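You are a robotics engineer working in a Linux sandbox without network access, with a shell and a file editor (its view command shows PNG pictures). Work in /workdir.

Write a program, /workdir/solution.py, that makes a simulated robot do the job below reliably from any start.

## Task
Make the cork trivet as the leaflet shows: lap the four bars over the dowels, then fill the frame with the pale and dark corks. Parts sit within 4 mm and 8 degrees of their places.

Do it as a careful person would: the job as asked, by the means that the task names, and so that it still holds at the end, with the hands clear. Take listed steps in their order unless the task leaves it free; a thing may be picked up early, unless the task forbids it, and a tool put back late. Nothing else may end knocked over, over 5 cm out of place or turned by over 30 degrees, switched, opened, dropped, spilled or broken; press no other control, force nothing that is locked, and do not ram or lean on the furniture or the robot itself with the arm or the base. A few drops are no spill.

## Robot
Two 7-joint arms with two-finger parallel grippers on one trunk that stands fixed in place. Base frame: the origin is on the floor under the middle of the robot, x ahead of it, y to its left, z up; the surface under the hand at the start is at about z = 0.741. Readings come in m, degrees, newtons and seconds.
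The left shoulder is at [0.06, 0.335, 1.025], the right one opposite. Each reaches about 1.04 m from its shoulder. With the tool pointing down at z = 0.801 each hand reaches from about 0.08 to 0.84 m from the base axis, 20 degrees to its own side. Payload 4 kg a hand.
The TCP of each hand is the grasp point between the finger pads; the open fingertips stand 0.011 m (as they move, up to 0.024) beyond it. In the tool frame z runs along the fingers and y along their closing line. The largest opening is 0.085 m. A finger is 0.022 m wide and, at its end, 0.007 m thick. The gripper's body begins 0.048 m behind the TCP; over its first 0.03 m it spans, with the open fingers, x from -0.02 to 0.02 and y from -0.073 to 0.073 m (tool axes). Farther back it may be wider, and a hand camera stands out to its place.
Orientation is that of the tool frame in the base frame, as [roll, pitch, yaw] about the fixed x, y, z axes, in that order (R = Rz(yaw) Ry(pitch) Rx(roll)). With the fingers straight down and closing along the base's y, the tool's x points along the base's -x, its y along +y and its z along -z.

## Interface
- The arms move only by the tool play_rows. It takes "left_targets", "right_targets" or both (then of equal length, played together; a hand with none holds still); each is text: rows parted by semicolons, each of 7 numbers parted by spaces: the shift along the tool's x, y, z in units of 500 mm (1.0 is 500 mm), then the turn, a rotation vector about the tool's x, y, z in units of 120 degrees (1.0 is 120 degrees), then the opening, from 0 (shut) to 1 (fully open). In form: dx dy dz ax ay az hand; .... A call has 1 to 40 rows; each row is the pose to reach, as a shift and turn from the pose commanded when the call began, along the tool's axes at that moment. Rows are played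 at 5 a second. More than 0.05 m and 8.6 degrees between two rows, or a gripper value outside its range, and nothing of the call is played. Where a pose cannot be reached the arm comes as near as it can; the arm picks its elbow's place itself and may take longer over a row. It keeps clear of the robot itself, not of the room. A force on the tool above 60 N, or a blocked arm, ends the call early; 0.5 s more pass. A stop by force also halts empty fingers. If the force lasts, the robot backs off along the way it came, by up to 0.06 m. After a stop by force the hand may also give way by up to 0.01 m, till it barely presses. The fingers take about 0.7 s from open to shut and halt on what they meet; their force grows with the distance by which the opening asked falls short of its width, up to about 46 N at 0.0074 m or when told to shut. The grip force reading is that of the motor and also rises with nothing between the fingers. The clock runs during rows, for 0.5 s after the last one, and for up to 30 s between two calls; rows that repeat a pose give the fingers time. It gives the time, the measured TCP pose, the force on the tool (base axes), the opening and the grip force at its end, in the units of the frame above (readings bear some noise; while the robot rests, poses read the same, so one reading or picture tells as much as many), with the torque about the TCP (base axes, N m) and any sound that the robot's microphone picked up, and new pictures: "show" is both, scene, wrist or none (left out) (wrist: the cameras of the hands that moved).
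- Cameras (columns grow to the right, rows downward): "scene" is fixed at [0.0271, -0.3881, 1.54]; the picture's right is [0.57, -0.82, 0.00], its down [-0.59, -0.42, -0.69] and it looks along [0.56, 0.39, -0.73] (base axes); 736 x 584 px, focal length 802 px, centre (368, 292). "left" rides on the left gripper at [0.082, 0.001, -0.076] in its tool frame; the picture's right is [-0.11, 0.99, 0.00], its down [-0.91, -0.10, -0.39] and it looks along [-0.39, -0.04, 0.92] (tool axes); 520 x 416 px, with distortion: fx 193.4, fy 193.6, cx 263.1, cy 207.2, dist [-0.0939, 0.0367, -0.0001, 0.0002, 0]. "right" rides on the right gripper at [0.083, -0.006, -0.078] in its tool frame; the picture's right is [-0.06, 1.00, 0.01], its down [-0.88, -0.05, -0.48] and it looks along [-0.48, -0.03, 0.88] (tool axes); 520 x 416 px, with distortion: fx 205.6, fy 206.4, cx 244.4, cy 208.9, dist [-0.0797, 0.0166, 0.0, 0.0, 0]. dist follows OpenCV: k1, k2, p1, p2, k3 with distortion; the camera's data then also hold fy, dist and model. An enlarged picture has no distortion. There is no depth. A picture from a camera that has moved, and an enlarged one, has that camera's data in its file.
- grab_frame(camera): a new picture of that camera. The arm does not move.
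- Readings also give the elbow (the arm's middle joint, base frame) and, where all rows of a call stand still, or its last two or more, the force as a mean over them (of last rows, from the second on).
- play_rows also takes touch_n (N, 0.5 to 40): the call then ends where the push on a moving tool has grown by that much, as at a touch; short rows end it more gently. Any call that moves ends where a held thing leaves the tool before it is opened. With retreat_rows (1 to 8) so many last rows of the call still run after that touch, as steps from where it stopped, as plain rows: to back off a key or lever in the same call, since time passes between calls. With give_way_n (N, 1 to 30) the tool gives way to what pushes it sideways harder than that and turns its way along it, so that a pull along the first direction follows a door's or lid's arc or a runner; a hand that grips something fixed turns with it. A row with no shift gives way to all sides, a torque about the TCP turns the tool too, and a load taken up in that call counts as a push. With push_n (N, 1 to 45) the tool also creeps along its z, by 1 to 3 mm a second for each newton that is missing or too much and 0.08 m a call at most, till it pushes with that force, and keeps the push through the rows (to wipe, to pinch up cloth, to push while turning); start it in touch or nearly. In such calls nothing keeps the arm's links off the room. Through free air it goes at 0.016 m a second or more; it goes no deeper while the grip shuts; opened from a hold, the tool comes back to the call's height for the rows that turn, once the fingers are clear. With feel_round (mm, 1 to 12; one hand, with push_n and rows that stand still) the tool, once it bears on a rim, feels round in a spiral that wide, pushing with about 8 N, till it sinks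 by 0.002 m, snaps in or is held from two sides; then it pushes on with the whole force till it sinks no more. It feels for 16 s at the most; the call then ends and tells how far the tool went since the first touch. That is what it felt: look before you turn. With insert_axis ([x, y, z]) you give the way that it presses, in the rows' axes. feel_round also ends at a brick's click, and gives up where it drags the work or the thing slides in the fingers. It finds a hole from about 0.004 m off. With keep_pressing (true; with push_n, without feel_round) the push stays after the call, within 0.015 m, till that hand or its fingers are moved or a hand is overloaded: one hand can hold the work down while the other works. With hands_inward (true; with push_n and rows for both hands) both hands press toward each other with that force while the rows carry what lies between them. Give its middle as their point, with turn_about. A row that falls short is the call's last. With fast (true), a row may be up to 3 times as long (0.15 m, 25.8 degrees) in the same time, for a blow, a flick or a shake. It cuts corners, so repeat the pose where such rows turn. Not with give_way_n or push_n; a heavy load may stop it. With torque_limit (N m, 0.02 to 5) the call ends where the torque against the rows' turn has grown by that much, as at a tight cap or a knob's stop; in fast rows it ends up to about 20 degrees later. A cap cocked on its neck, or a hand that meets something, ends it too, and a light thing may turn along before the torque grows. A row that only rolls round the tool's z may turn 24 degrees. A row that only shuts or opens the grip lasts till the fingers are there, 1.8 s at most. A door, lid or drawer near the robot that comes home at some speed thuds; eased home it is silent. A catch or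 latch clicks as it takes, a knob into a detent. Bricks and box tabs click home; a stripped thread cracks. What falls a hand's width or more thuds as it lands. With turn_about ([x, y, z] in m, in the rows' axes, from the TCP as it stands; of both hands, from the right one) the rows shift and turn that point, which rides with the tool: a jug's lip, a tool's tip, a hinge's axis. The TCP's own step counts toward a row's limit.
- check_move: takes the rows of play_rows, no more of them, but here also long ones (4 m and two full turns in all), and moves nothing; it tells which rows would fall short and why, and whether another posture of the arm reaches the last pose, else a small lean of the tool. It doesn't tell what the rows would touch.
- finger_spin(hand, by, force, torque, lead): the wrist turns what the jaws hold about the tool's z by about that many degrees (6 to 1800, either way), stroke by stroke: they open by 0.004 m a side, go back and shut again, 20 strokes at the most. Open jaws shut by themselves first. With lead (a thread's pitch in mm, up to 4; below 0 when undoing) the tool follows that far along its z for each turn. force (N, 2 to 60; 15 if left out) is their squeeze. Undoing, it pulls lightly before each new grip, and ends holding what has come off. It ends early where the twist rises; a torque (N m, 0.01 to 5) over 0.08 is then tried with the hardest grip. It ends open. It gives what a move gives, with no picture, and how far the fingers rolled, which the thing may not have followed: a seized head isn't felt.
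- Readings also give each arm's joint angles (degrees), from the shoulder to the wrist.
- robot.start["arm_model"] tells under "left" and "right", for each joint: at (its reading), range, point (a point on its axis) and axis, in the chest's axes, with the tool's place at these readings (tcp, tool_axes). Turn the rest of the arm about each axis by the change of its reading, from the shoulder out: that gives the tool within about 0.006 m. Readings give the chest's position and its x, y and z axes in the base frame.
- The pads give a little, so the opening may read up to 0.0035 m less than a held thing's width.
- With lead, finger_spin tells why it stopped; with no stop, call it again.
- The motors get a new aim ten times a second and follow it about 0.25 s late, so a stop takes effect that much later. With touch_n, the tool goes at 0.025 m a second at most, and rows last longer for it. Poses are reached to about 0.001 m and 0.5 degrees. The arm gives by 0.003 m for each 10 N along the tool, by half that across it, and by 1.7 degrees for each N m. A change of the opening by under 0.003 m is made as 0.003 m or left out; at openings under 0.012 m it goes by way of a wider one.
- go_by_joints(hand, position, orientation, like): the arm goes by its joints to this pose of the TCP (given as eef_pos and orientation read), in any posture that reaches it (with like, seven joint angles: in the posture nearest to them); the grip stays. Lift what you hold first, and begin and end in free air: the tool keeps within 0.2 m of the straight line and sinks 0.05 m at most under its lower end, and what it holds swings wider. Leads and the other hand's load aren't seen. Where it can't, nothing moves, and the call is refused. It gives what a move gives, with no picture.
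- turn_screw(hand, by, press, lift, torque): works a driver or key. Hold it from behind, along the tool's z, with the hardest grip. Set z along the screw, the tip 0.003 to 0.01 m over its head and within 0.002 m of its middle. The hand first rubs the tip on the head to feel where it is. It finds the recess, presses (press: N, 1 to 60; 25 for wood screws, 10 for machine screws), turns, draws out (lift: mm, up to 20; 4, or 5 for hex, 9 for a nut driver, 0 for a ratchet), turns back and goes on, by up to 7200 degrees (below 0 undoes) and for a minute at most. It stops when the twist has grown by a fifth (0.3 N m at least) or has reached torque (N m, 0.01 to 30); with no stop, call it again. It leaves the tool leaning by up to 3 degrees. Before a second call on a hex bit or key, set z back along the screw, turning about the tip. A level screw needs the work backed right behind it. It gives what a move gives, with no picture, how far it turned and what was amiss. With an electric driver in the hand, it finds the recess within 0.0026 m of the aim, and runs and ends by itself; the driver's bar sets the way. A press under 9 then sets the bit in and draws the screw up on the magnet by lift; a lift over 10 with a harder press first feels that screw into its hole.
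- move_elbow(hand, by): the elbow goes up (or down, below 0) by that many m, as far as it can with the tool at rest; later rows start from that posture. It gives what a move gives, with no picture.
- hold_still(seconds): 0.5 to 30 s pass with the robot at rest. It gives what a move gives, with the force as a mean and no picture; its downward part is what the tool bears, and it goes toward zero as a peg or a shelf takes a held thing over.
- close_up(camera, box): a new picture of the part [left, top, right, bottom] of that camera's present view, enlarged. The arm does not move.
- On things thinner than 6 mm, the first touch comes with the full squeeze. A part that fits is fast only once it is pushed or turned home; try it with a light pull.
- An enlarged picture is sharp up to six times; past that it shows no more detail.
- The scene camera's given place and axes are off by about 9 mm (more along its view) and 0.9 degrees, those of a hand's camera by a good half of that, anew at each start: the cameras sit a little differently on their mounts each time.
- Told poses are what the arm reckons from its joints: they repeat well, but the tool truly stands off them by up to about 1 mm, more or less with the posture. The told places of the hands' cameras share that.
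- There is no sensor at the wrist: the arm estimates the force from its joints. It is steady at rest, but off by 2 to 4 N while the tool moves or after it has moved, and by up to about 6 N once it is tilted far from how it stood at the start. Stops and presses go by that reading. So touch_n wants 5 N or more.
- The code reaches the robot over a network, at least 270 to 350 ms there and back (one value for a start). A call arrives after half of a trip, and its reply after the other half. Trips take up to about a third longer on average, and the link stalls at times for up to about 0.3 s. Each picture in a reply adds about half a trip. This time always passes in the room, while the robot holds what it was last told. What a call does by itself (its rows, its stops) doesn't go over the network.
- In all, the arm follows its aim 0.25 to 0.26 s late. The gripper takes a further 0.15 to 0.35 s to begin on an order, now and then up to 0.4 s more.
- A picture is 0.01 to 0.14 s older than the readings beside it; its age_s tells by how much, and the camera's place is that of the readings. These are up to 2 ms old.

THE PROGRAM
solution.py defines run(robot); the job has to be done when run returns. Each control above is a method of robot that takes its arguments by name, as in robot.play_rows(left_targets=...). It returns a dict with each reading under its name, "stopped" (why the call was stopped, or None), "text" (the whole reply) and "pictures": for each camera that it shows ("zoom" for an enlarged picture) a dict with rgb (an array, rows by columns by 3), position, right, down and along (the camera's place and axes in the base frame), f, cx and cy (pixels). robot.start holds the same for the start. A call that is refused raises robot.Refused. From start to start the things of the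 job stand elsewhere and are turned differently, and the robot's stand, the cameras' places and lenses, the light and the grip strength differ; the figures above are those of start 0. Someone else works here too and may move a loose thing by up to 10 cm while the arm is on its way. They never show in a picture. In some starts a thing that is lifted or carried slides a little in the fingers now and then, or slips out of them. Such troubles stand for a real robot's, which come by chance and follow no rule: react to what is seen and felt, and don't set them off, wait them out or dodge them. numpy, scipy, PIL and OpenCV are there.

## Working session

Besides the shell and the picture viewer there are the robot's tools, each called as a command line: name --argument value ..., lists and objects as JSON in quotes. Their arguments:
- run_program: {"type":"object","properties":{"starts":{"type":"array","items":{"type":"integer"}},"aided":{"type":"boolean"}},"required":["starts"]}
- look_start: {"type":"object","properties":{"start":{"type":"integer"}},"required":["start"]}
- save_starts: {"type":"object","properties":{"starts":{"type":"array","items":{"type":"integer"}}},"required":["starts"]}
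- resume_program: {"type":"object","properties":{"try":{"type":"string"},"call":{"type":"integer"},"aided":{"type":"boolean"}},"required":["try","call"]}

Start 0 reads:
time_s: 0.0
left_eef_pos: [0.5201, 0.1599, 1.0397]
left_orientation: [-179.9, 0.0, -179.9]
left_wrist_force: [0.0, 0.0, 0.0]
left_ft_torque: [0.0, 0.0, 0.0]
left_width: 0.0851
left_grip_force: 0.1
left_joint angles: [-4.3, 31.4, -43.0, 73.6, 20.9, 82.8, 142.9]
left_elbow: [0.274, 0.353, 1.3861]
right_eef_pos: [0.4317, -0.3301, 1.0999]
right_orientation: [-180.0, 0.0, -180.0]
right_wrist_force: [0.0, 0.0, 0.0]
right_ft_torque: [0.0, 0.0, 0.0]
right_width: 0.0851
right_grip_force: 0.1
right_joint angles: [-54.1, 26.3, -83.1, 86.3, 26.1, 90.3, 152.0]
right_elbow: [0.157, -0.483, 1.405]
chest position: [-0.0, 0.0001, 1.0248]
chest axes: [[1.0, -0.0003, 0.0], [0.0003, 1.0, 0.0], [0.0, 0.0, 1.0]]
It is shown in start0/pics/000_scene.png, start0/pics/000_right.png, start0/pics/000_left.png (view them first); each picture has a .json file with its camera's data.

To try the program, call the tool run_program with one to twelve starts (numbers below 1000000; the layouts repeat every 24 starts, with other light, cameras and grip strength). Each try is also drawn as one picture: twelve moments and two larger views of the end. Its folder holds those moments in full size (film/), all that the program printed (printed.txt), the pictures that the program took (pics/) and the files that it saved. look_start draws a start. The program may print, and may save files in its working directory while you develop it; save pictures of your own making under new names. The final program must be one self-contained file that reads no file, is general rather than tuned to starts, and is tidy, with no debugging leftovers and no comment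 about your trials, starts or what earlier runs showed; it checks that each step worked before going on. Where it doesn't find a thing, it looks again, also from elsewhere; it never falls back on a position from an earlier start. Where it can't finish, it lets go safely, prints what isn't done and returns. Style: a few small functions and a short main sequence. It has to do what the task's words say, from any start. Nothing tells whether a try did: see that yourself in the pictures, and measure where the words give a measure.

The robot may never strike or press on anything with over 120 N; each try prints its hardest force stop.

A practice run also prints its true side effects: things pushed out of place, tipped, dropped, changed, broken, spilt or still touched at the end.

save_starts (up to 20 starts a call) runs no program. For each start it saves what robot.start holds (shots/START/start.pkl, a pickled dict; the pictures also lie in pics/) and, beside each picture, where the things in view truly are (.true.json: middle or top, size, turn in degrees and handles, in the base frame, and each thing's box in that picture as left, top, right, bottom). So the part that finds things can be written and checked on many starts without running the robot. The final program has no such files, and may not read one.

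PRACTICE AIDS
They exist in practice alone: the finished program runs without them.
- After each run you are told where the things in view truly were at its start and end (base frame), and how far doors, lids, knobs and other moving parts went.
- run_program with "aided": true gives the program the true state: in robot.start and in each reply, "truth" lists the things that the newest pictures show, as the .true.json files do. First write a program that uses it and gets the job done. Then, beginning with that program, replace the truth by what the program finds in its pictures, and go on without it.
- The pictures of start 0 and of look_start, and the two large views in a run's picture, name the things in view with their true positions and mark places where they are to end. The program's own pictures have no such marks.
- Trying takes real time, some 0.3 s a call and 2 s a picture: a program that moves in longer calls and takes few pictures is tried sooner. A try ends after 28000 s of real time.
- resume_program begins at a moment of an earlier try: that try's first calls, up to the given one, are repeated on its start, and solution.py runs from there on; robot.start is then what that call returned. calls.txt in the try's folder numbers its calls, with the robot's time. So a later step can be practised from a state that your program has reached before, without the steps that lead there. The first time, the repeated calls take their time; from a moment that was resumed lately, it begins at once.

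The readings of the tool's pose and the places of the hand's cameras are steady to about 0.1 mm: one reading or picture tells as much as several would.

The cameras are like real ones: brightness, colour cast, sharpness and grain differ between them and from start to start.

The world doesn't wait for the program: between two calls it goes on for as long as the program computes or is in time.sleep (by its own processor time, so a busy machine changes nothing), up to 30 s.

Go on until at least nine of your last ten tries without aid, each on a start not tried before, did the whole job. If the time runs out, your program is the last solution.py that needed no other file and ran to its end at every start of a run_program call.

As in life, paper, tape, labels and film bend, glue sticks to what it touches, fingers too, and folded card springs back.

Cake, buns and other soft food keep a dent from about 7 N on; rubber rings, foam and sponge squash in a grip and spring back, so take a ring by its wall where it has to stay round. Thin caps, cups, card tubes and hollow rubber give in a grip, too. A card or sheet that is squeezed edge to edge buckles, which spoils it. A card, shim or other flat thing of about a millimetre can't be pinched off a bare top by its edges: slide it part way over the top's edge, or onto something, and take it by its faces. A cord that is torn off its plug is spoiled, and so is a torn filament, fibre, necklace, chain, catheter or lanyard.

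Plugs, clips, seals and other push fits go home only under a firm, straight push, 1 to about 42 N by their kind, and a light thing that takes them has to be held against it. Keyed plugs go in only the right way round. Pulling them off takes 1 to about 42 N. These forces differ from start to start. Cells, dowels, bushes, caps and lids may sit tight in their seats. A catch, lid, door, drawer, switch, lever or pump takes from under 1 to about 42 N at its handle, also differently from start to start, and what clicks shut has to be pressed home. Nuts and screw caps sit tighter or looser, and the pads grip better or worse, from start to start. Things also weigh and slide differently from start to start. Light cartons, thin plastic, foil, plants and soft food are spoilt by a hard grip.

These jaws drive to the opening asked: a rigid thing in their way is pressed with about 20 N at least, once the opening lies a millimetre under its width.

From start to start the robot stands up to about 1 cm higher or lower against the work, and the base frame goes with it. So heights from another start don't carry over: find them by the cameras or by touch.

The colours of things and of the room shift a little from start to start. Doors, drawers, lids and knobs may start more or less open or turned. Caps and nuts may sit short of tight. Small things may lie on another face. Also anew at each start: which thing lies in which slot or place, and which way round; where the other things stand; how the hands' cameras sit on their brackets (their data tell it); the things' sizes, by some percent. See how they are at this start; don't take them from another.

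```bash
cd /workdir; ls -laR . | head -50; cat start0/pics/*.json; nproc; free -g; python3 -V; pip list 2>/dev/null
```

```text
.:
total 16
drwxr-xr-x  4 agent agent 4096 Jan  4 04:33 .
drwxr-xr-x 22 root  root  4096 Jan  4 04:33 ..
drwxr-xr-x  2 agent agent 4096 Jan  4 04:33 pics
drwxr-xr-x  3 agent agent 4096 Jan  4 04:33 start0

./pics:
total 8
drwxr-xr-x 2 agent agent 4096 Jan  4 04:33 .
drwxr-xr-x 4 agent agent 4096 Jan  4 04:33 ..

./start0:
total 12
drwxr-xr-x 3 agent agent 4096 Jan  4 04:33 .
drwxr-xr-x 4 agent agent 4096 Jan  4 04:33 ..
drwxr-xr-x 2 agent agent 4096 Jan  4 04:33 pics

./start0/pics:
total 1432
drwxr-xr-x 2 agent agent   4096 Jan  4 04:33 .
drwxr-xr-x 3 agent agent   4096 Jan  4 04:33 ..
-rw-r--r-- 1 agent agent    278 Jan  1  1970 000_left.json
-rw-r--r-- 1 agent agent 339443 Jan  1  1970 000_left.png
-rw-r--r-- 1 agent agent    272 Jan  1  1970 000_right.json
-rw-r--r-- 1 agent agent 320528 Jan  1  1970 000_right.png
-rw-r--r-- 1 agent agent    196 Jan  1  1970 000_scene.json
-rw-r--r-- 1 agent agent 781044 Jan  1  1970 000_scene.png
{"position": [0.4376, 0.1604, 1.1152], "right": [0.1056, 0.9944, 0.0024], "down": [0.9147, -0.0981, 0.3919], "along": [0.3899, -0.0392, -0.9201], "f": 193.4, "cx": 263.1, "cy": 207.2, "fy": 193.6, "dist": [-0.0939, 0.0367, -0.0001, 0.0002, 0], "model": "radial", "age_s": 0.066}{"position": [0.3475, -0.3373, 1.1778], "right": [0.0575, 0.9983, -0.0081], "down": [0.877, -0.0466, 0.4784], "along": [0.4772, -0.0346, -0.8781], "f": 205.6, "cx": 244.4, "cy": 208.9, "fy": 206.4, "dist": [-0.0797, 0.0166, 0.0, 0.0, 0], "model": "radial", "age_s": 0.075}{"position": [0.0271, -0.3881, 1.54], "right": [0.573, -0.8195, 0.0], "down": [-0.5949, -0.4159, -0.6878], "along": [0.5637, 0.3942, -0.7259], "f": 802.3, "cx": 368.0, "cy":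 292.0, "age_s": 0.079}2
               total        used        free      shared  buff/cache   available
Mem:               3           0           3           0           0           3
Swap:              0           0           0
Python 3.13.15
```

View /workdir/start0/pics/000_scene.png

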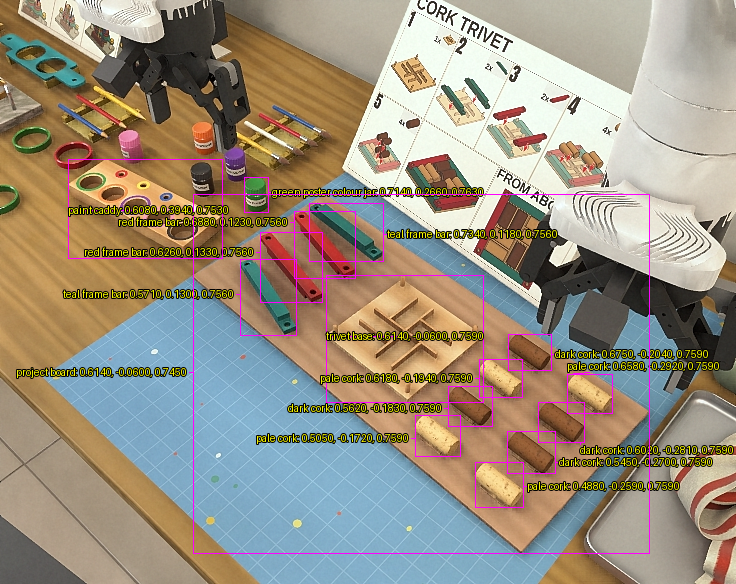

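View /workdir/start0/pics/000_right.png

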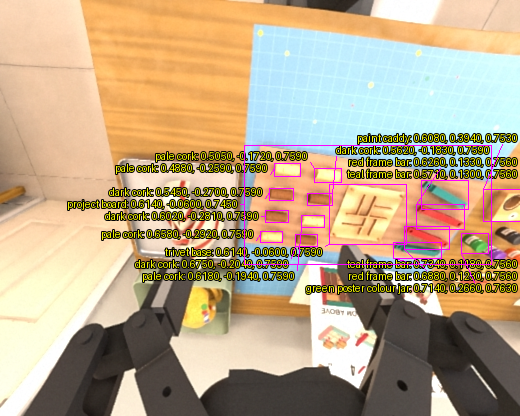

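View /workdir/start0/pics/000_left.png

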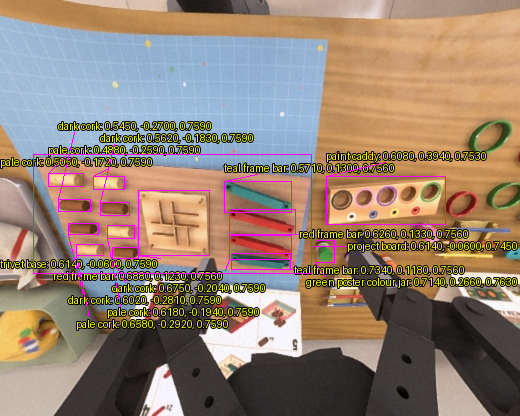

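save_starts --starts '[0,1,2,3,4,5,6,7,8,9,10,11]'

```text
shots/0: start.pkl, pics/000_scene.true.json, pics/000_right.true.json, pics/000_left.true.json
shots/1: start.pkl, pics/000_scene.true.json, pics/000_right.true.json, pics/000_left.true.json
shots/2: start.pkl, pics/000_scene.true.json, pics/000_right.true.json, pics/000_left.true.json
shots/3: start.pkl, pics/000_scene.true.json, pics/000_right.true.json, pics/000_left.true.json
shots/4: start.pkl, pics/000_scene.true.json, pics/000_right.true.json, pics/000_left.true.json
shots/5: start.pkl, pics/000_scene.true.json, pics/000_right.true.json, pics/000_left.true.json
shots/6: start.pkl, pics/000_scene.true.json, pics/000_right.true.json, pics/000_left.true.json
shots/7: start.pkl, pics/000_scene.true.json, pics/000_right.true.json, pics/000_left.true.json
shots/8: start.pkl, pics/000_scene.true.json, pics/000_right.true.json, pics/000_left.true.json
shots/9: start.pkl, pics/000_scene.true.json, pics/000_right.true.json, pics/000_left.true.json
shots/10: start.pkl, pics/000_scene.true.json, pics/000_right.true.json, pics/000_left.true.json
shots/11: start.pkl, pics/000_scene.true.json, pics/000_right.true.json, pics/000_left.true.json
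```

look_start --start 1

```text
time_s: 0.0
left_eef_pos: [0.4055, 0.2162, 1.0919]
left_orientation: [-180.0, 0.0, 179.9]
left_wrist_force: [0.0, 0.0, 0.0]
left_ft_torque: [0.0, 0.0, 0.0]
left_width: 0.0852
left_grip_force: 0.0
left_joint angles: [-38.2, 27.8, -87.1, 88.8, 27.8, 89.7, 131.3]
left_elbow: [0.2029, 0.457, 1.3998]
right_eef_pos: [0.4284, -0.1661, 1.0567]
right_orientation: [180.0, 0.0, -180.0]
right_wrist_force: [0.0, 0.0, 0.0]
right_ft_torque: [0.0, 0.0, 0.0]
right_width: 0.0852
right_grip_force: 0.2
right_joint angles: [-1.5, 16.2, -33.7, 88.4, 9.1, 78.1, 147.0]
right_elbow: [0.1741, -0.3391, 1.43]
chest position: [-0.0, 0.0001, 1.0247]
chest axes: [[1.0, -0.0004, 0.0], [0.0004, 1.0, 0.0], [0.0, 0.0, 1.0]]
pictures: runs/002_start1/pics/000_scene.png, runs/002_start1/pics/000_right.png, runs/002_start1/pics/000_left.png
```

```bash
cd /workdir; ls -R shots/0 runs; cat shots/0/pics/000_scene.true.json; python3 -c "
import pickle
s=pickle.load(open('shots/0/start.pkl','rb'))
for k,v in s.items():
    if k=='pictures':
        for c,p in v.items(): print(c,{a:(b.shape if hasattr(b,'shape') else b) for a,b in p.items()})
    else: print(k,repr(v))
import cv2,scipy,numpy;print(cv2.__version__,scipy.__version__,numpy.__version__)
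"
```

```text
runs:
002_start1

runs/002_start1:
pics

runs/002_start1/pics:
000_left.json
000_left.png
000_right.json
000_right.png
000_scene.json
000_scene.png

shots/0:
pics
start.pkl

shots/0/pics:
000_left.json
000_left.png
000_left.true.json
000_right.json
000_right.png
000_right.true.json
000_scene.json
000_scene.png
000_scene.true.json
{"time_s": 0.0, "things": [{"name": "trivet base", "centre": [0.614, -0.06, 0.759], "size": [0.142, 0.142, 0.024], "yaw": -101.0, "tilt": 0, "foot_top_z": [0.747, 0.771], "box": [326, 275, 483, 402]}, {"name": "teal frame bar", "centre": [0.571, 0.13, 0.756], "size": [0.142, 0.017, 0.017], "yaw": -116.0, "tilt": 0, "foot_top_z": [0.747, 0.764], "box": [240, 259, 296, 335]}, {"name": "teal frame bar", "centre": [0.734, 0.118, 0.756], "size": [0.142, 0.017, 0.017], "yaw": 76.0, "tilt": 0, "foot_top_z": [0.747, 0.764], "box": [309, 203, 383, 261]}, {"name": "red frame bar", "centre": [0.626, 0.133, 0.756], "size": [0.142, 0.017, 0.017], "yaw": 67.0, "tilt": 0, "foot_top_z": [0.747, 0.764], "box": [260, 232, 322, 302]}, {"name": "red frame bar", "centre": [0.688, 0.123, 0.756], "size": [0.142, 0.017, 0.017], "yaw": -114.0, "tilt": 0, "foot_top_z": [0.747, 0.764], "box": [294, 211, 355, 278]}, {"name": "pale cork", "centre": [0.505, -0.172, 0.759], "size": [0.05, 0.024, 0.024], "yaw": -101.0, "tilt": 0, "foot_top_z": [0.747, 0.771], "box": [415, 415, 460, 456]}, {"name": "pale cork", "centre": [0.488, -0.259, 0.759], "size": [0.05, 0.024, 0.024], "yaw": 79.0, "tilt": 0, "foot_top_z": [0.747, 0.771], "box": [475, 462, 523, 507]}, {"name": "dark cork", "centre": [0.675, -0.204, 0.759], "size": [0.05, 0.024, 0.024], "yaw": 79.0, "tilt": 0, "foot_top_z": [0.747, 0.771], "box": [508, 334, 551, 370]}, {"name": "dark cork", "centre": [0.602,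 -0.281, 0.759], "size": [0.05, 0.024, 0.024], "yaw": 79.0, "tilt": 0, "foot_top_z": [0.747, 0.771], "box": [538, 402, 584, 442]}, {"name": "pale cork", "centre": [0.618, -0.194, 0.759], "size": [0.05, 0.024, 0.024], "yaw": -101.0, "tilt": 0, "foot_top_z": [0.747, 0.771], "box": [479, 359, 522, 397]}, {"name": "pale cork", "centre": [0.658, -0.292, 0.759], "size": [0.05, 0.024, 0.024], "yaw": 79.0, "tilt": 0, "foot_top_z": [0.747, 0.771], "box": [567, 374, 612, 413]}, {"name": "dark cork", "centre": [0.562, -0.183, 0.759], "size": [0.05, 0.024, 0.024], "yaw": -101.0, "tilt": 0, "foot_top_z": [0.747, 0.771], "box": [448, 386, 492, 426]}, {"name": "dark cork", "centre": [0.545, -0.27, 0.759], "size": [0.05, 0.024, 0.024], "yaw": 79.0, "tilt": 0, "foot_top_z": [0.747, 0.771], "box": [507, 431, 555, 473]}, {"name": "green poster colour jar", "centre": [0.714, 0.266, 0.763], "size": [0.031, 0.031, 0.044], "yaw": -76.0, "tilt": 0, "foot_top_z": [0.741, 0.785], "box": [244, 177, 268, 212]}, {"name": "project board", "centre": [0.614, -0.06, 0.745], "size": [0.566, 0.25, 0.01], "yaw": -101.0, "tilt": 0, "foot_top_z": [0.741, 0.75], "box": [193, 194, 649, 553]}, {"name": "paint caddy", "centre": [0.608, 0.394, 0.753], "size": [0.237, 0.077, 0.024], "yaw": -91.0, "tilt": 0, "foot_top_z": [0.741, 0.765], "box": [68, 159, 222, 258]}]}stopped None
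text 'time_s: 0.0\nleft_eef_pos: [0.5201, 0.1599, 1.0397]\nleft_orientation: [-179.9, 0.0, -179.9]\nleft_wrist_force: [0.0, 0.0, 0.0]\nleft_ft_torque: [0.0, 0.0, 0.0]\nleft_width: 0.0851\nleft_grip_force: 0.1\nleft_joint angles: [-4.3, 31.4, -43.0, 73.6, 20.9, 82.8, 142.9]\nleft_elbow: [0.274, 0.353, 1.3861]\nright_eef_pos: [0.4317, -0.3301, 1.0999]\nright_orientation: [-180.0, 0.0, -180.0]\nright_wrist_force: [0.0, 0.0, 0.0]\nright_ft_torque: [0.0, 0.0, 0.0]\nright_width: 0.0851\nright_grip_force: 0.1\nright_joint angles: [-54.1, 26.3, -83.1, 86.3, 26.1, 90.3, 152.0]\nright_elbow: [0.157, -0.483, 1.405]\nchest position: [-0.0, 0.0001, 1.0248]\nchest axes: [[1.0, -0.0003, 0.0], [0.0003, 1.0, 0.0], [0.0, 0.0, 1.0]]'
time_s 0.0
left_eef_pos [0.5201, 0.1599, 1.0397]
left_orientation [-179.9, 0.0, -179.9]
left_wrist_force [0.0, 0.0, 0.0]
left_ft_torque [0.0, 0.0, 0.0]
left_width 0.0851
left_grip_force 0.1
left_joint angles [-4.3, 31.4, -43.0, 73.6, 20.9, 82.8, 142.9]
left_elbow [0.274, 0.353, 1.3861]
right_eef_pos [0.4317, -0.3301, 1.0999]
right_orientation [-180.0, 0.0, -180.0]
right_wrist_force [0.0, 0.0, 0.0]
right_ft_torque [0.0, 0.0, 0.0]
right_width 0.0851
right_grip_force 0.1
right_joint angles [-54.1, 26.3, -83.1, 86.3, 26.1, 90.3, 152.0]
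right_elbow [0.157, -0.483, 1.405]
chest position [-0.0, 0.0001, 1.0248]
chest axes [[1.0, -0.0003, 0.0], [0.0003, 1.0, 0.0], [0.0, 0.0, 1.0]]
scene {'position': (3,), 'right': (3,), 'down': (3,), 'along': (3,), 'f': 802.3, 'cx': 368.0, 'cy': 292.0, 'age_s': 0.079, 'rgb': (584, 736, 3)}
right {'position': (3,), 'right': (3,), 'down': (3,), 'along': (3,), 'f': 205.6, 'cx': 244.4, 'cy': 208.9, 'fy': 206.4, 'dist': (5,), 'model': 'radial', 'age_s': 0.075, 'rgb': (416, 520, 3)}
left {'position': (3,), 'right': (3,), 'down': (3,), 'along': (3,), 'f': 193.4, 'cx': 263.1, 'cy': 207.2, 'fy': 193.6, 'dist': (5,), 'model': 'radial', 'age_s': 0.066, 'rgb': (416, 520, 3)}
arm_model {'left': {'at': [-4.29, 31.38, -43.01, 73.64, 20.95, 82.75, 142.93], 'range': [[-175.0, 175.0], [-126.0, 126.0], [-175.0, 175.0], [2.0, 145.0], [-175.0, 175.0], [-117.0, 117.0], [-175.0, 175.0]], 'point': [[0.06, 0.33, -0.1284], [0.0596, 0.3354, 0.0], [0.1684, 0.3499, 0.1796], [0.2743, 0.3532, 0.3615], [0.4361, 0.2238, 0.3377], [0.52, 0.1605, 0.3245], [0.52, 0.1601, 0.157]], 'axis': [[0.0, 0.0, -1.0], [-0.0748, 0.9972, 0.0], [0.5193, 0.0389, 0.8537], [0.526, 0.7728, -0.3552], [0.7926, -0.5968, -0.1249], [0.6015, 0.7989, -0.0006], [0.0007, -0.0012, -1.0]], 'slides': [False, False, False, False, False, False, False], 'tcp': [0.5201, 0.16, 0.015], 'tool_axes': [[-1.0, -0.0016, -0.0007], [-0.0016, 1.0, -0.0012], [0.0007, -0.0012, -1.0]]}, 'right': {'at': [-54.13, 26.31, -83.11, 86.26, 26.11, 90.28, 151.97], 'range': [[-175.0, 175.0], [-126.0, 126.0], [-175.0, 175.0], [2.0, 145.0], [-175.0, 175.0], [-117.0, 117.0], [-175.0, 175.0]], 'point': [[0.06, -0.33, -0.1284], [0.0556, -0.3332, 0.0], [0.1051, -0.4125, 0.1886], [0.1571, -0.483, 0.38], [0.3383, -0.3799, 0.3839], [0.4317, -0.33, 0.3845], [0.4317, -0.3298, 0.2171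]], 'axis': [[0.0, 0.0, 1.0], [0.8103, 0.586, 0.0], [-0.2597, 0.3592, -0.8964], [-0.4243, 0.7914, 0.4401], [-0.8826, -0.4701, -0.0055], [-0.4701, 0.8826, 0.0], [-0.0005, -0.0002, 1.0]], 'slides': [False, False, False, False, False, False, False], 'tcp': [0.4318, -0.3298, 0.075], 'tool_axes': [[-1.0, -0.0003, -0.0005], [-0.0003, 1.0, 0.0002], [0.0005, 0.0002, -1.0]]}}
4.12.0 1.16.1 2.3.5
```

View /workdir/runs/002_start1/pics/000_scene.png

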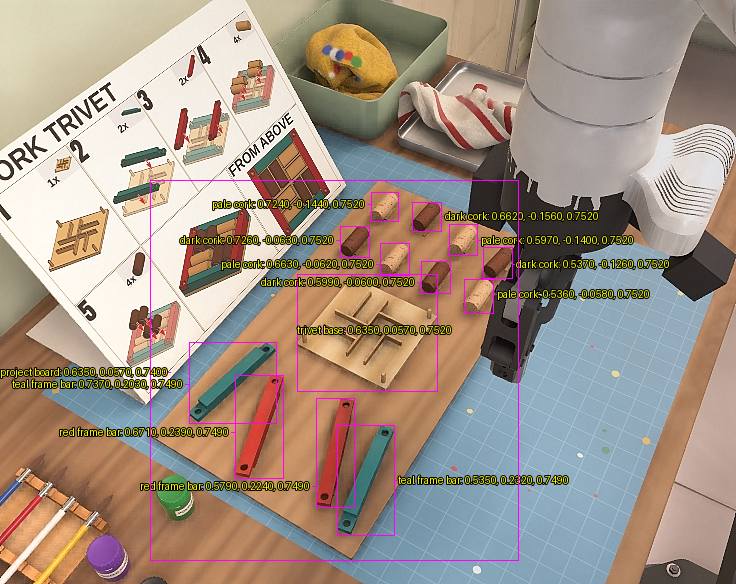

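```bash
cd /workdir; mkdir -p tmp; cat > mont.py <<'E'
import sys,cv2,numpy as np
def mont(ims,n,out=None,s=1):
    h=max(i.shape[0] for i in ims);w=max(i.shape[1] for i in ims)
    ims=[cv2.copyMakeBorder(i,0,h-i.shape[0],0,w-i.shape[1],cv2.BORDER_CONSTANT) for i in ims]
    while len(ims)%n: ims.append(np.zeros_like(ims[0]))
    m=np.vstack([np.hstack(ims[i:i+n]) for i in range(0,len(ims),n)])
    if s!=1: m=cv2.resize(m,None,fx=s,fy=s,interpolation=cv2.INTER_AREA if s<1 else cv2.INTER_CUBIC)
    if out: cv2.imwrite(out,m)
    return m
if __name__=='__main__':
    mont([cv2.imread(f) for f in sys.argv[4:]],int(sys.argv[2]),sys.argv[1],float(sys.argv[3]))
E
python3 mont.py tmp/m1.png 3 0.8 shots/{0,2,3,4,5,6}/pics/000_scene.png;python3 mont.py tmp/m2.png 3 0.8 shots/{1,7,8,9,10,11}/pics/000_scene.png
python3 - <<'E'
import json,pickle
for i in range(12):
    s=pickle.load(open(f'shots/{i}/start.pkl','rb'))
    print(i,s['pictures']['scene']['position'],s['pictures']['scene']['f'],s['left_eef_pos'],s['right_eef_pos'])
    T={}
    for c in['scene','left','right']:
        for t in json.load(open(f'shots/{i}/pics/000_{c}.true.json'))['things']: T[(t['name'],tuple(t['centre']))]=t
    for t in sorted(T.values(),key=lambda t:t['name']):
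        if any(k in t['name'] for k in['base','bar','board']): print('   ',t['name'],t['centre'],t['size'],t['yaw'],t['tilt'],t['foot_top_z'])
    print('   ',[ (t['name'][0],t['size'],t['yaw'],t['tilt']) for t in T.values() if 'cork' in t['name']][:2], set(t['name'] for t in T.values() if not any(k in t['name'] for k in['base','bar','board','cork'])))
E
```

```text
0 [ 0.0271 -0.3881  1.54  ] 802.3 [0.5201, 0.1599, 1.0397] [0.4317, -0.3301, 1.0999]
    project board [0.614, -0.06, 0.745] [0.566, 0.25, 0.01] -101.0 0 [0.741, 0.75]
    red frame bar [0.626, 0.133, 0.756] [0.142, 0.017, 0.017] 67.0 0 [0.747, 0.764]
    red frame bar [0.688, 0.123, 0.756] [0.142, 0.017, 0.017] -114.0 0 [0.747, 0.764]
    teal frame bar [0.571, 0.13, 0.756] [0.142, 0.017, 0.017] -116.0 0 [0.747, 0.764]
    teal frame bar [0.734, 0.118, 0.756] [0.142, 0.017, 0.017] 76.0 0 [0.747, 0.764]
    trivet base [0.614, -0.06, 0.759] [0.142, 0.142, 0.024] -101.0 0 [0.747, 0.771]
    [('p', [0.05, 0.024, 0.024], -101.0, 0), ('p', [0.05, 0.024, 0.024], 79.0, 0)] {'green poster colour jar', 'paint caddy'}
1 [0.3443 0.5448 1.5045] 751.4 [0.4055, 0.2162, 1.0919] [0.4284, -0.1661, 1.0567]
    project board [0.635, 0.057, 0.74] [0.511, 0.275, 0.008] -91.0 0 [0.735, 0.744]
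    red frame bar [0.579, 0.224, 0.749] [0.129, 0.016, 0.016] 110.0 0 [0.741, 0.757]
    red frame bar [0.671, 0.239, 0.749] [0.129, 0.016, 0.016] 108.0 0 [0.741, 0.757]
    teal frame bar [0.535, 0.232, 0.749] [0.129, 0.016, 0.016] 99.0 0 [0.741, 0.757]
    teal frame bar [0.737, 0.203, 0.749] [0.129, 0.016, 0.016] 81.0 0 [0.741, 0.757]
    trivet base [0.635, 0.057, 0.752] [0.129, 0.129, 0.022] -91.0 0 [0.741, 0.763]
    [('p', [0.045, 0.022, 0.022], -91.0, 8), ('p', [0.045, 0.022, 0.022], -91.0, 8)] {'paint caddy'}
2 [0.2206 0.6152 1.3575] 720.6 [0.4188, 0.1892, 1.0969] [0.4332, -0.1554, 1.0591]
    project board [0.629, 0.05, 0.736] [0.566, 0.264, 0.009] -89.0 0 [0.731, 0.74]
    red frame bar [0.595, 0.233, 0.746] [0.14, 0.017, 0.017] -89.0 0 [0.737, 0.754]
    red frame bar [0.713, 0.216, 0.746] [0.14, 0.017, 0.017] -87.0 0 [0.737, 0.754]
    teal frame bar [0.534, 0.232, 0.746] [0.14, 0.017, 0.017] -89.0 0 [0.737, 0.754]
    teal frame bar [0.656, 0.234, 0.746] [0.14, 0.017, 0.017] -89.0 0 [0.737, 0.754]
    trivet base [0.629, 0.05, 0.749] [0.14, 0.14, 0.023] -89.0 0 [0.737, 0.761]
    [('p', [0.049, 0.023, 0.023], 91.0, 7), ('p', [0.049, 0.023, 0.023], -90.0, 3)] {'towel'}
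3 [0.6148 0.5514 1.5586] 642.9 [0.4332, 0.1557, 1.0703] [0.4063, -0.2149, 1.1094]
    project board [0.707, 0.029, 0.754] [0.555, 0.257, 0.009] -108.0 0 [0.75, 0.758]
    red frame bar [0.748, 0.211, 0.764] [0.138, 0.017, 0.017] 72.0 0 [0.755, 0.772]
    red frame bar [0.841, 0.179, 0.764] [0.138, 0.017, 0.017] 70.0 0 [0.755, 0.772]
    teal frame bar [0.688, 0.227, 0.764] [0.138, 0.017, 0.017] -97.0 0 [0.755, 0.772]
    teal frame bar [0.791, 0.191, 0.764] [0.138, 0.017, 0.017] -108.0 0 [0.755, 0.772]
    trivet base [0.707, 0.029, 0.767] [0.138, 0.138, 0.023] -108.0 0 [0.755, 0.778]
    [('p', [0.048, 0.023, 0.023], -108.0, 3), ('p', [0.048, 0.023, 0.023], 72.0, 8)] {'towel'}
4 [0.1113 0.8591 1.6389] 802.3 [0.4214, 0.1836, 1.1222] [0.4417, -0.1289, 1.1109]
    project board [0.599, 0.078, 0.741] [0.582, 0.254, 0.008] -87.0 0 [0.737, 0.746]
    red frame bar [0.604, 0.271, 0.75] [0.126, 0.015, 0.015] -99.0 0 [0.743, 0.758]
    red frame bar [0.656, 0.271, 0.75] [0.126, 0.015, 0.015] 79.0 0 [0.743, 0.758]
    teal frame bar [0.51, 0.265, 0.75] [0.126, 0.015, 0.015] -108.0 0 [0.743, 0.758]
    teal frame bar [0.564, 0.277, 0.75] [0.126, 0.015, 0.015] 92.0 0 [0.743, 0.758]
    trivet base [0.599, 0.078, 0.753] [0.126, 0.126, 0.021] -87.0 0 [0.743, 0.764]
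    [('p', [0.044, 0.021, 0.021], -87.0, 6), ('p', [0.044, 0.021, 0.021], 87.0, 6)] set()
5 [ 0.3723 -0.1633  1.7094] 625.1 [0.4472, 0.1073, 1.0482] [0.4322, -0.33, 1.0743]
    project board [0.635, -0.058, 0.738] [0.541, 0.281, 0.009] -103.0 0 [0.734, 0.742]
    red frame bar [0.642, 0.12, 0.747] [0.128, 0.015, 0.015] -103.0 0 [0.74, 0.755]
    red frame bar [0.765, 0.109, 0.747] [0.128, 0.015, 0.015] 69.0 0 [0.74, 0.755]
    teal frame bar [0.569, 0.139, 0.747] [0.128, 0.015, 0.015] 55.0 0 [0.74, 0.755]
    teal frame bar [0.705, 0.106, 0.747] [0.128, 0.015, 0.015] -103.0 0 [0.74, 0.755]
    trivet base [0.635, -0.058, 0.75] [0.128, 0.128, 0.021] -103.0 0 [0.74, 0.761]
    [('p', [0.044, 0.021, 0.021], -103.0, 8), ('p', [0.044, 0.021, 0.021], -103.0, 8)] {'towel', 'steel tray'}
6 [0.3011 0.6541 1.465 ] 715.1 [0.4305, 0.1616, 1.0738] [0.5151, -0.174, 1.0345]
    project board [0.586, 0.082, 0.74] [0.553, 0.268, 0.008] -97.0 0 [0.736, 0.745]
    red frame bar [0.565, 0.268, 0.75] [0.142, 0.017, 0.017] 78.0 0 [0.742, 0.759]
    red frame bar [0.707, 0.23, 0.75] [0.142, 0.017, 0.017] -80.0 0 [0.742, 0.759]
    teal frame bar [0.504, 0.288, 0.75] [0.142, 0.017, 0.017] 90.0 0 [0.742, 0.759]
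    teal frame bar [0.645, 0.269, 0.75] [0.142, 0.017, 0.017] -105.0 0 [0.742, 0.759]
    trivet base [0.586, 0.082, 0.754] [0.142, 0.142, 0.024] -97.0 0 [0.742, 0.765]
    [('p', [0.049, 0.024, 0.024], -97.0, 5), ('p', [0.049, 0.024, 0.024], -97.0, 5)] {'towel', 'steel tray'}
7 [0.6161 0.5131 1.5499] 623.3 [0.4236, 0.1798, 1.1154] [0.4038, -0.2192, 1.0992]
    red frame bar [0.688, 0.202, 0.748] [0.125, 0.015, 0.015] -120.0 0 [0.74, 0.756]
    red frame bar [0.804, 0.136, 0.748] [0.125, 0.015, 0.015] -124.0 0 [0.74, 0.756]
    teal frame bar [0.616, 0.215, 0.748] [0.125, 0.015, 0.015] 66.0 0 [0.74, 0.756]
    teal frame bar [0.74, 0.185, 0.748] [0.125, 0.015, 0.015] 79.0 0 [0.74, 0.756]
    trivet base [0.676, 0.02, 0.751] [0.125, 0.125, 0.021] -103.0 0 [0.74, 0.761]
    [('p', [0.044, 0.021, 0.021], -103.0, 5), ('p', [0.044, 0.021, 0.021], -103.0, 5)] set()
8 [0.1944 0.6523 1.319 ] 703.7 [0.435, 0.1489, 1.0963] [0.5077, -0.194, 1.0333]
    project board [0.609, 0.053, 0.743] [0.528, 0.28, 0.009] -96.0 0 [0.738, 0.748]
    red frame bar [0.596, 0.239, 0.753] [0.132, 0.016, 0.016] -97.0 0 [0.745, 0.761]
    red frame bar [0.723, 0.197, 0.753] [0.132, 0.016, 0.016] -83.0 0 [0.745, 0.761]
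    teal frame bar [0.536, 0.25, 0.753] [0.132, 0.016, 0.016] 69.0 0 [0.745, 0.761]
    teal frame bar [0.648, 0.239, 0.753] [0.132, 0.016, 0.016] -94.0 0 [0.745, 0.761]
    trivet base [0.609, 0.053, 0.756] [0.132, 0.132, 0.022] -96.0 0 [0.745, 0.767]
    [('p', [0.046, 0.022, 0.022], -96.0, 6), ('p', [0.046, 0.022, 0.022], -96.0, 6)] {'towel', 'steel tray'}
9 [0.4532 0.4521 1.5417] 690.9 [0.445, 0.116, 1.0602] [0.4827, -0.2492, 1.0679]
    project board [0.62, -0.028, 0.738] [0.531, 0.251, 0.009] -86.0 0 [0.733, 0.743]
    red frame bar [0.588, 0.135, 0.747] [0.125, 0.015, 0.015] 78.0 0 [0.74, 0.755]
    red frame bar [0.703, 0.132, 0.747] [0.125, 0.015, 0.015] 88.0 0 [0.74, 0.755]
    teal frame bar [0.5, 0.15, 0.747] [0.125, 0.015, 0.015] -83.0 0 [0.74, 0.755]
    teal frame bar [0.639, 0.131, 0.747] [0.125, 0.015, 0.015] -103.0 0 [0.74, 0.755]
    trivet base [0.62, -0.028, 0.75] [0.125, 0.125, 0.021] -86.0 0 [0.74, 0.761]
    [('p', [0.044, 0.021, 0.021], -86.0, 3), ('p', [0.044, 0.021, 0.021], -86.0, 3)] {'towel', 'green poster colour jar'}
10 [0.144  1.0134 2.0284] 802.3 [0.4344, 0.1508, 1.1009] [0.4162, -0.1945, 1.0718]
    project board [0.611, -0.007, 0.739] [0.517, 0.25, 0.009] -82.0 0 [0.735, 0.744]
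    red frame bar [0.559, 0.155, 0.749] [0.137, 0.017, 0.017] -82.0 0 [0.741, 0.757]
    red frame bar [0.673, 0.171, 0.749] [0.137, 0.017, 0.017] -82.0 0 [0.741, 0.757]
    teal frame bar [0.502, 0.147, 0.749] [0.137, 0.017, 0.017] -82.0 0 [0.741, 0.757]
    teal frame bar [0.616, 0.163, 0.749] [0.137, 0.017, 0.017] -82.0 0 [0.741, 0.757]
    trivet base [0.611, -0.007, 0.752] [0.137, 0.137, 0.023] -82.0 0 [0.741, 0.763]
    [('p', [0.048, 0.023, 0.023], -82.0, 2), ('p', [0.048, 0.023, 0.023], -82.0, 2)] {'green poster colour jar'}
11 [ 0.2473 -0.8004  1.5256] 802.3 [0.5221, 0.3425, 1.0272] [0.4476, -0.1048, 1.1061]
    red frame bar [0.564, 0.321, 0.749] [0.137, 0.017, 0.017] 88.0 0 [0.741, 0.758]
    red frame bar [0.693, 0.319, 0.749] [0.137, 0.017, 0.017] 89.0 0 [0.741, 0.758]
    teal frame bar [0.49, 0.317, 0.749] [0.137, 0.017, 0.017] -102.0 0 [0.741, 0.758]
    teal frame bar [0.608, 0.332, 0.749] [0.137, 0.017, 0.017] -83.0 0 [0.741, 0.758]
    trivet base [0.626, 0.128, 0.752] [0.137, 0.137, 0.023] -78.0 0 [0.741, 0.764]
    [('p', [0.048, 0.023, 0.023], -78.0, 3), ('p', [0.048, 0.023, 0.023], 102.0, 8)] {'black poster colour jar', 'green poster colour jar', 'purple poster colour jar'}
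```

View /workdir/tmp/m1.png

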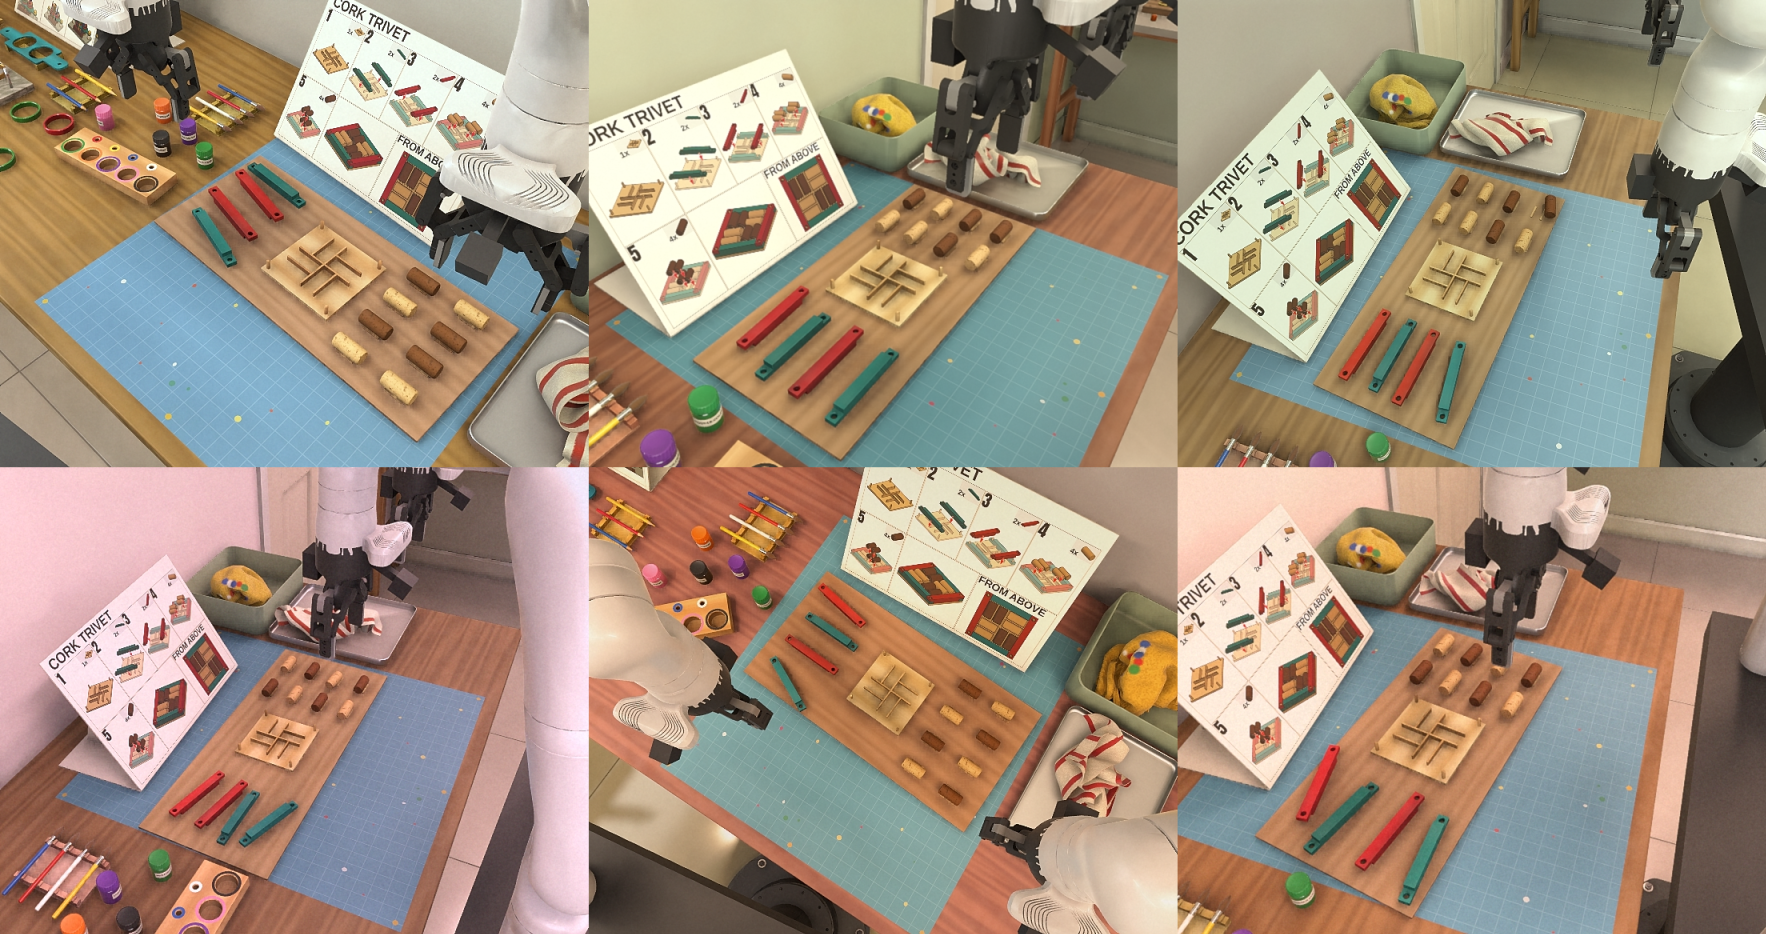

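View /workdir/tmp/m2.png

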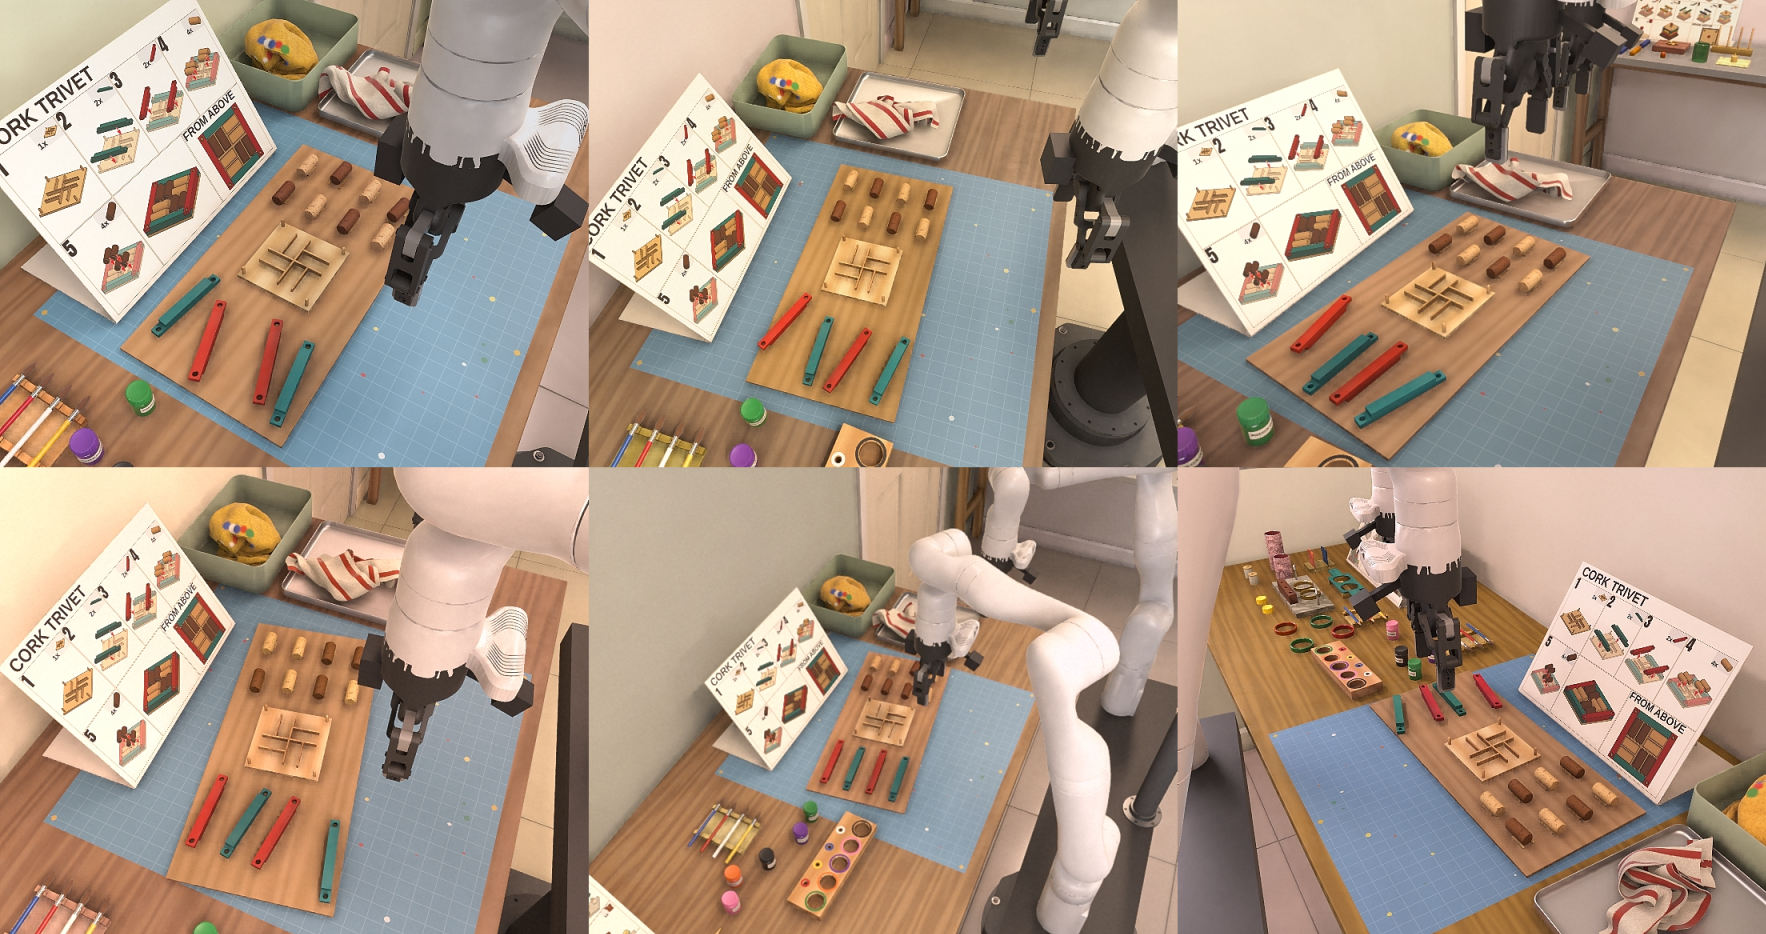

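```bash
cd /workdir; cat > solution.py <<'E'
import numpy as np, pickle
from scipy.spatial.transform import Rotation as Rot
def pose(r,h):
    return np.array(r[h+'_eef_pos']),Rot.from_euler('xyz',r[h+'_orientation'],degrees=True)
def down(yaw,pitch=0):
    return Rot.from_euler('z',yaw,degrees=True)*Rot.from_euler('y',pitch,degrees=True)*Rot.from_euler('y',180,degrees=True)
def rows(p0,R0,p1,R1,g):
    d=R0.inv().apply(p1-p0); w=(R0.inv()*R1).as_rotvec(degrees=True)
    n=int(max(np.linalg.norm(d)/0.04,np.linalg.norm(w)/8))+1
    return ';'.join(' '.join('%.6f'%v for v in [*(d*k/n/0.5),*(w*k/n/120),g]) for k in list(range(1,n+1))+[n])
def run(robot):
    S={}
    r=robot.start
    T={t['name']:t for t in r['truth']} if isinstance(r['truth'],list) else None
    print(r['truth'])
    b=np.array(T['trivet base']['centre'])
    def mv(h,p,R,g=1,**k):
        nonlocal r
        r=robot.play_rows(**{h+'_targets':rows(*pose(r,h),np.array(p),R,g)},**k)
        print(r['text'])
        return r
    mv('right',[0.35,-0.4,1.05],down(0))
    mv('left',[0.35,0.4,1.05],down(0),show='scene')
    S['scene']=r['pictures']['scene']
    S['z1']=robot.close_up(camera='scene',box=[340,0,736,314])['pictures']['zoom']
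    S['z2']=robot.close_up(camera='scene',box=[450,170,620,305])['pictures']['zoom']
    S['z3']=robot.close_up(camera='scene',box=[320,265,500,408])['pictures']['zoom']
    S['z4']=robot.close_up(camera='scene',box=[220,190,400,340])['pictures']['zoom']
    S['z5']=robot.close_up(camera='scene',box=[400,330,620,510])['pictures']['zoom']
    mv('left',[b[0]-0.0,b[1],0.85],down(-11),show='both')
    S['l1']=r['pictures']['left']
    z=robot.close_up(camera='left',box=[150,100,370,276]);print(z['text'])
    S['l1z']=z['pictures']['zoom']
    S['l1f']=robot.close_up(camera='left',box=[0,0,520,416])['pictures']['zoom']
    for k,v in S.items(): print(k,{a:(b.shape if a=='rgb' else b) for a,b in v.items()})
    pickle.dump(S,open('S.pkl','wb'))
E
```

```text
(no output)
```

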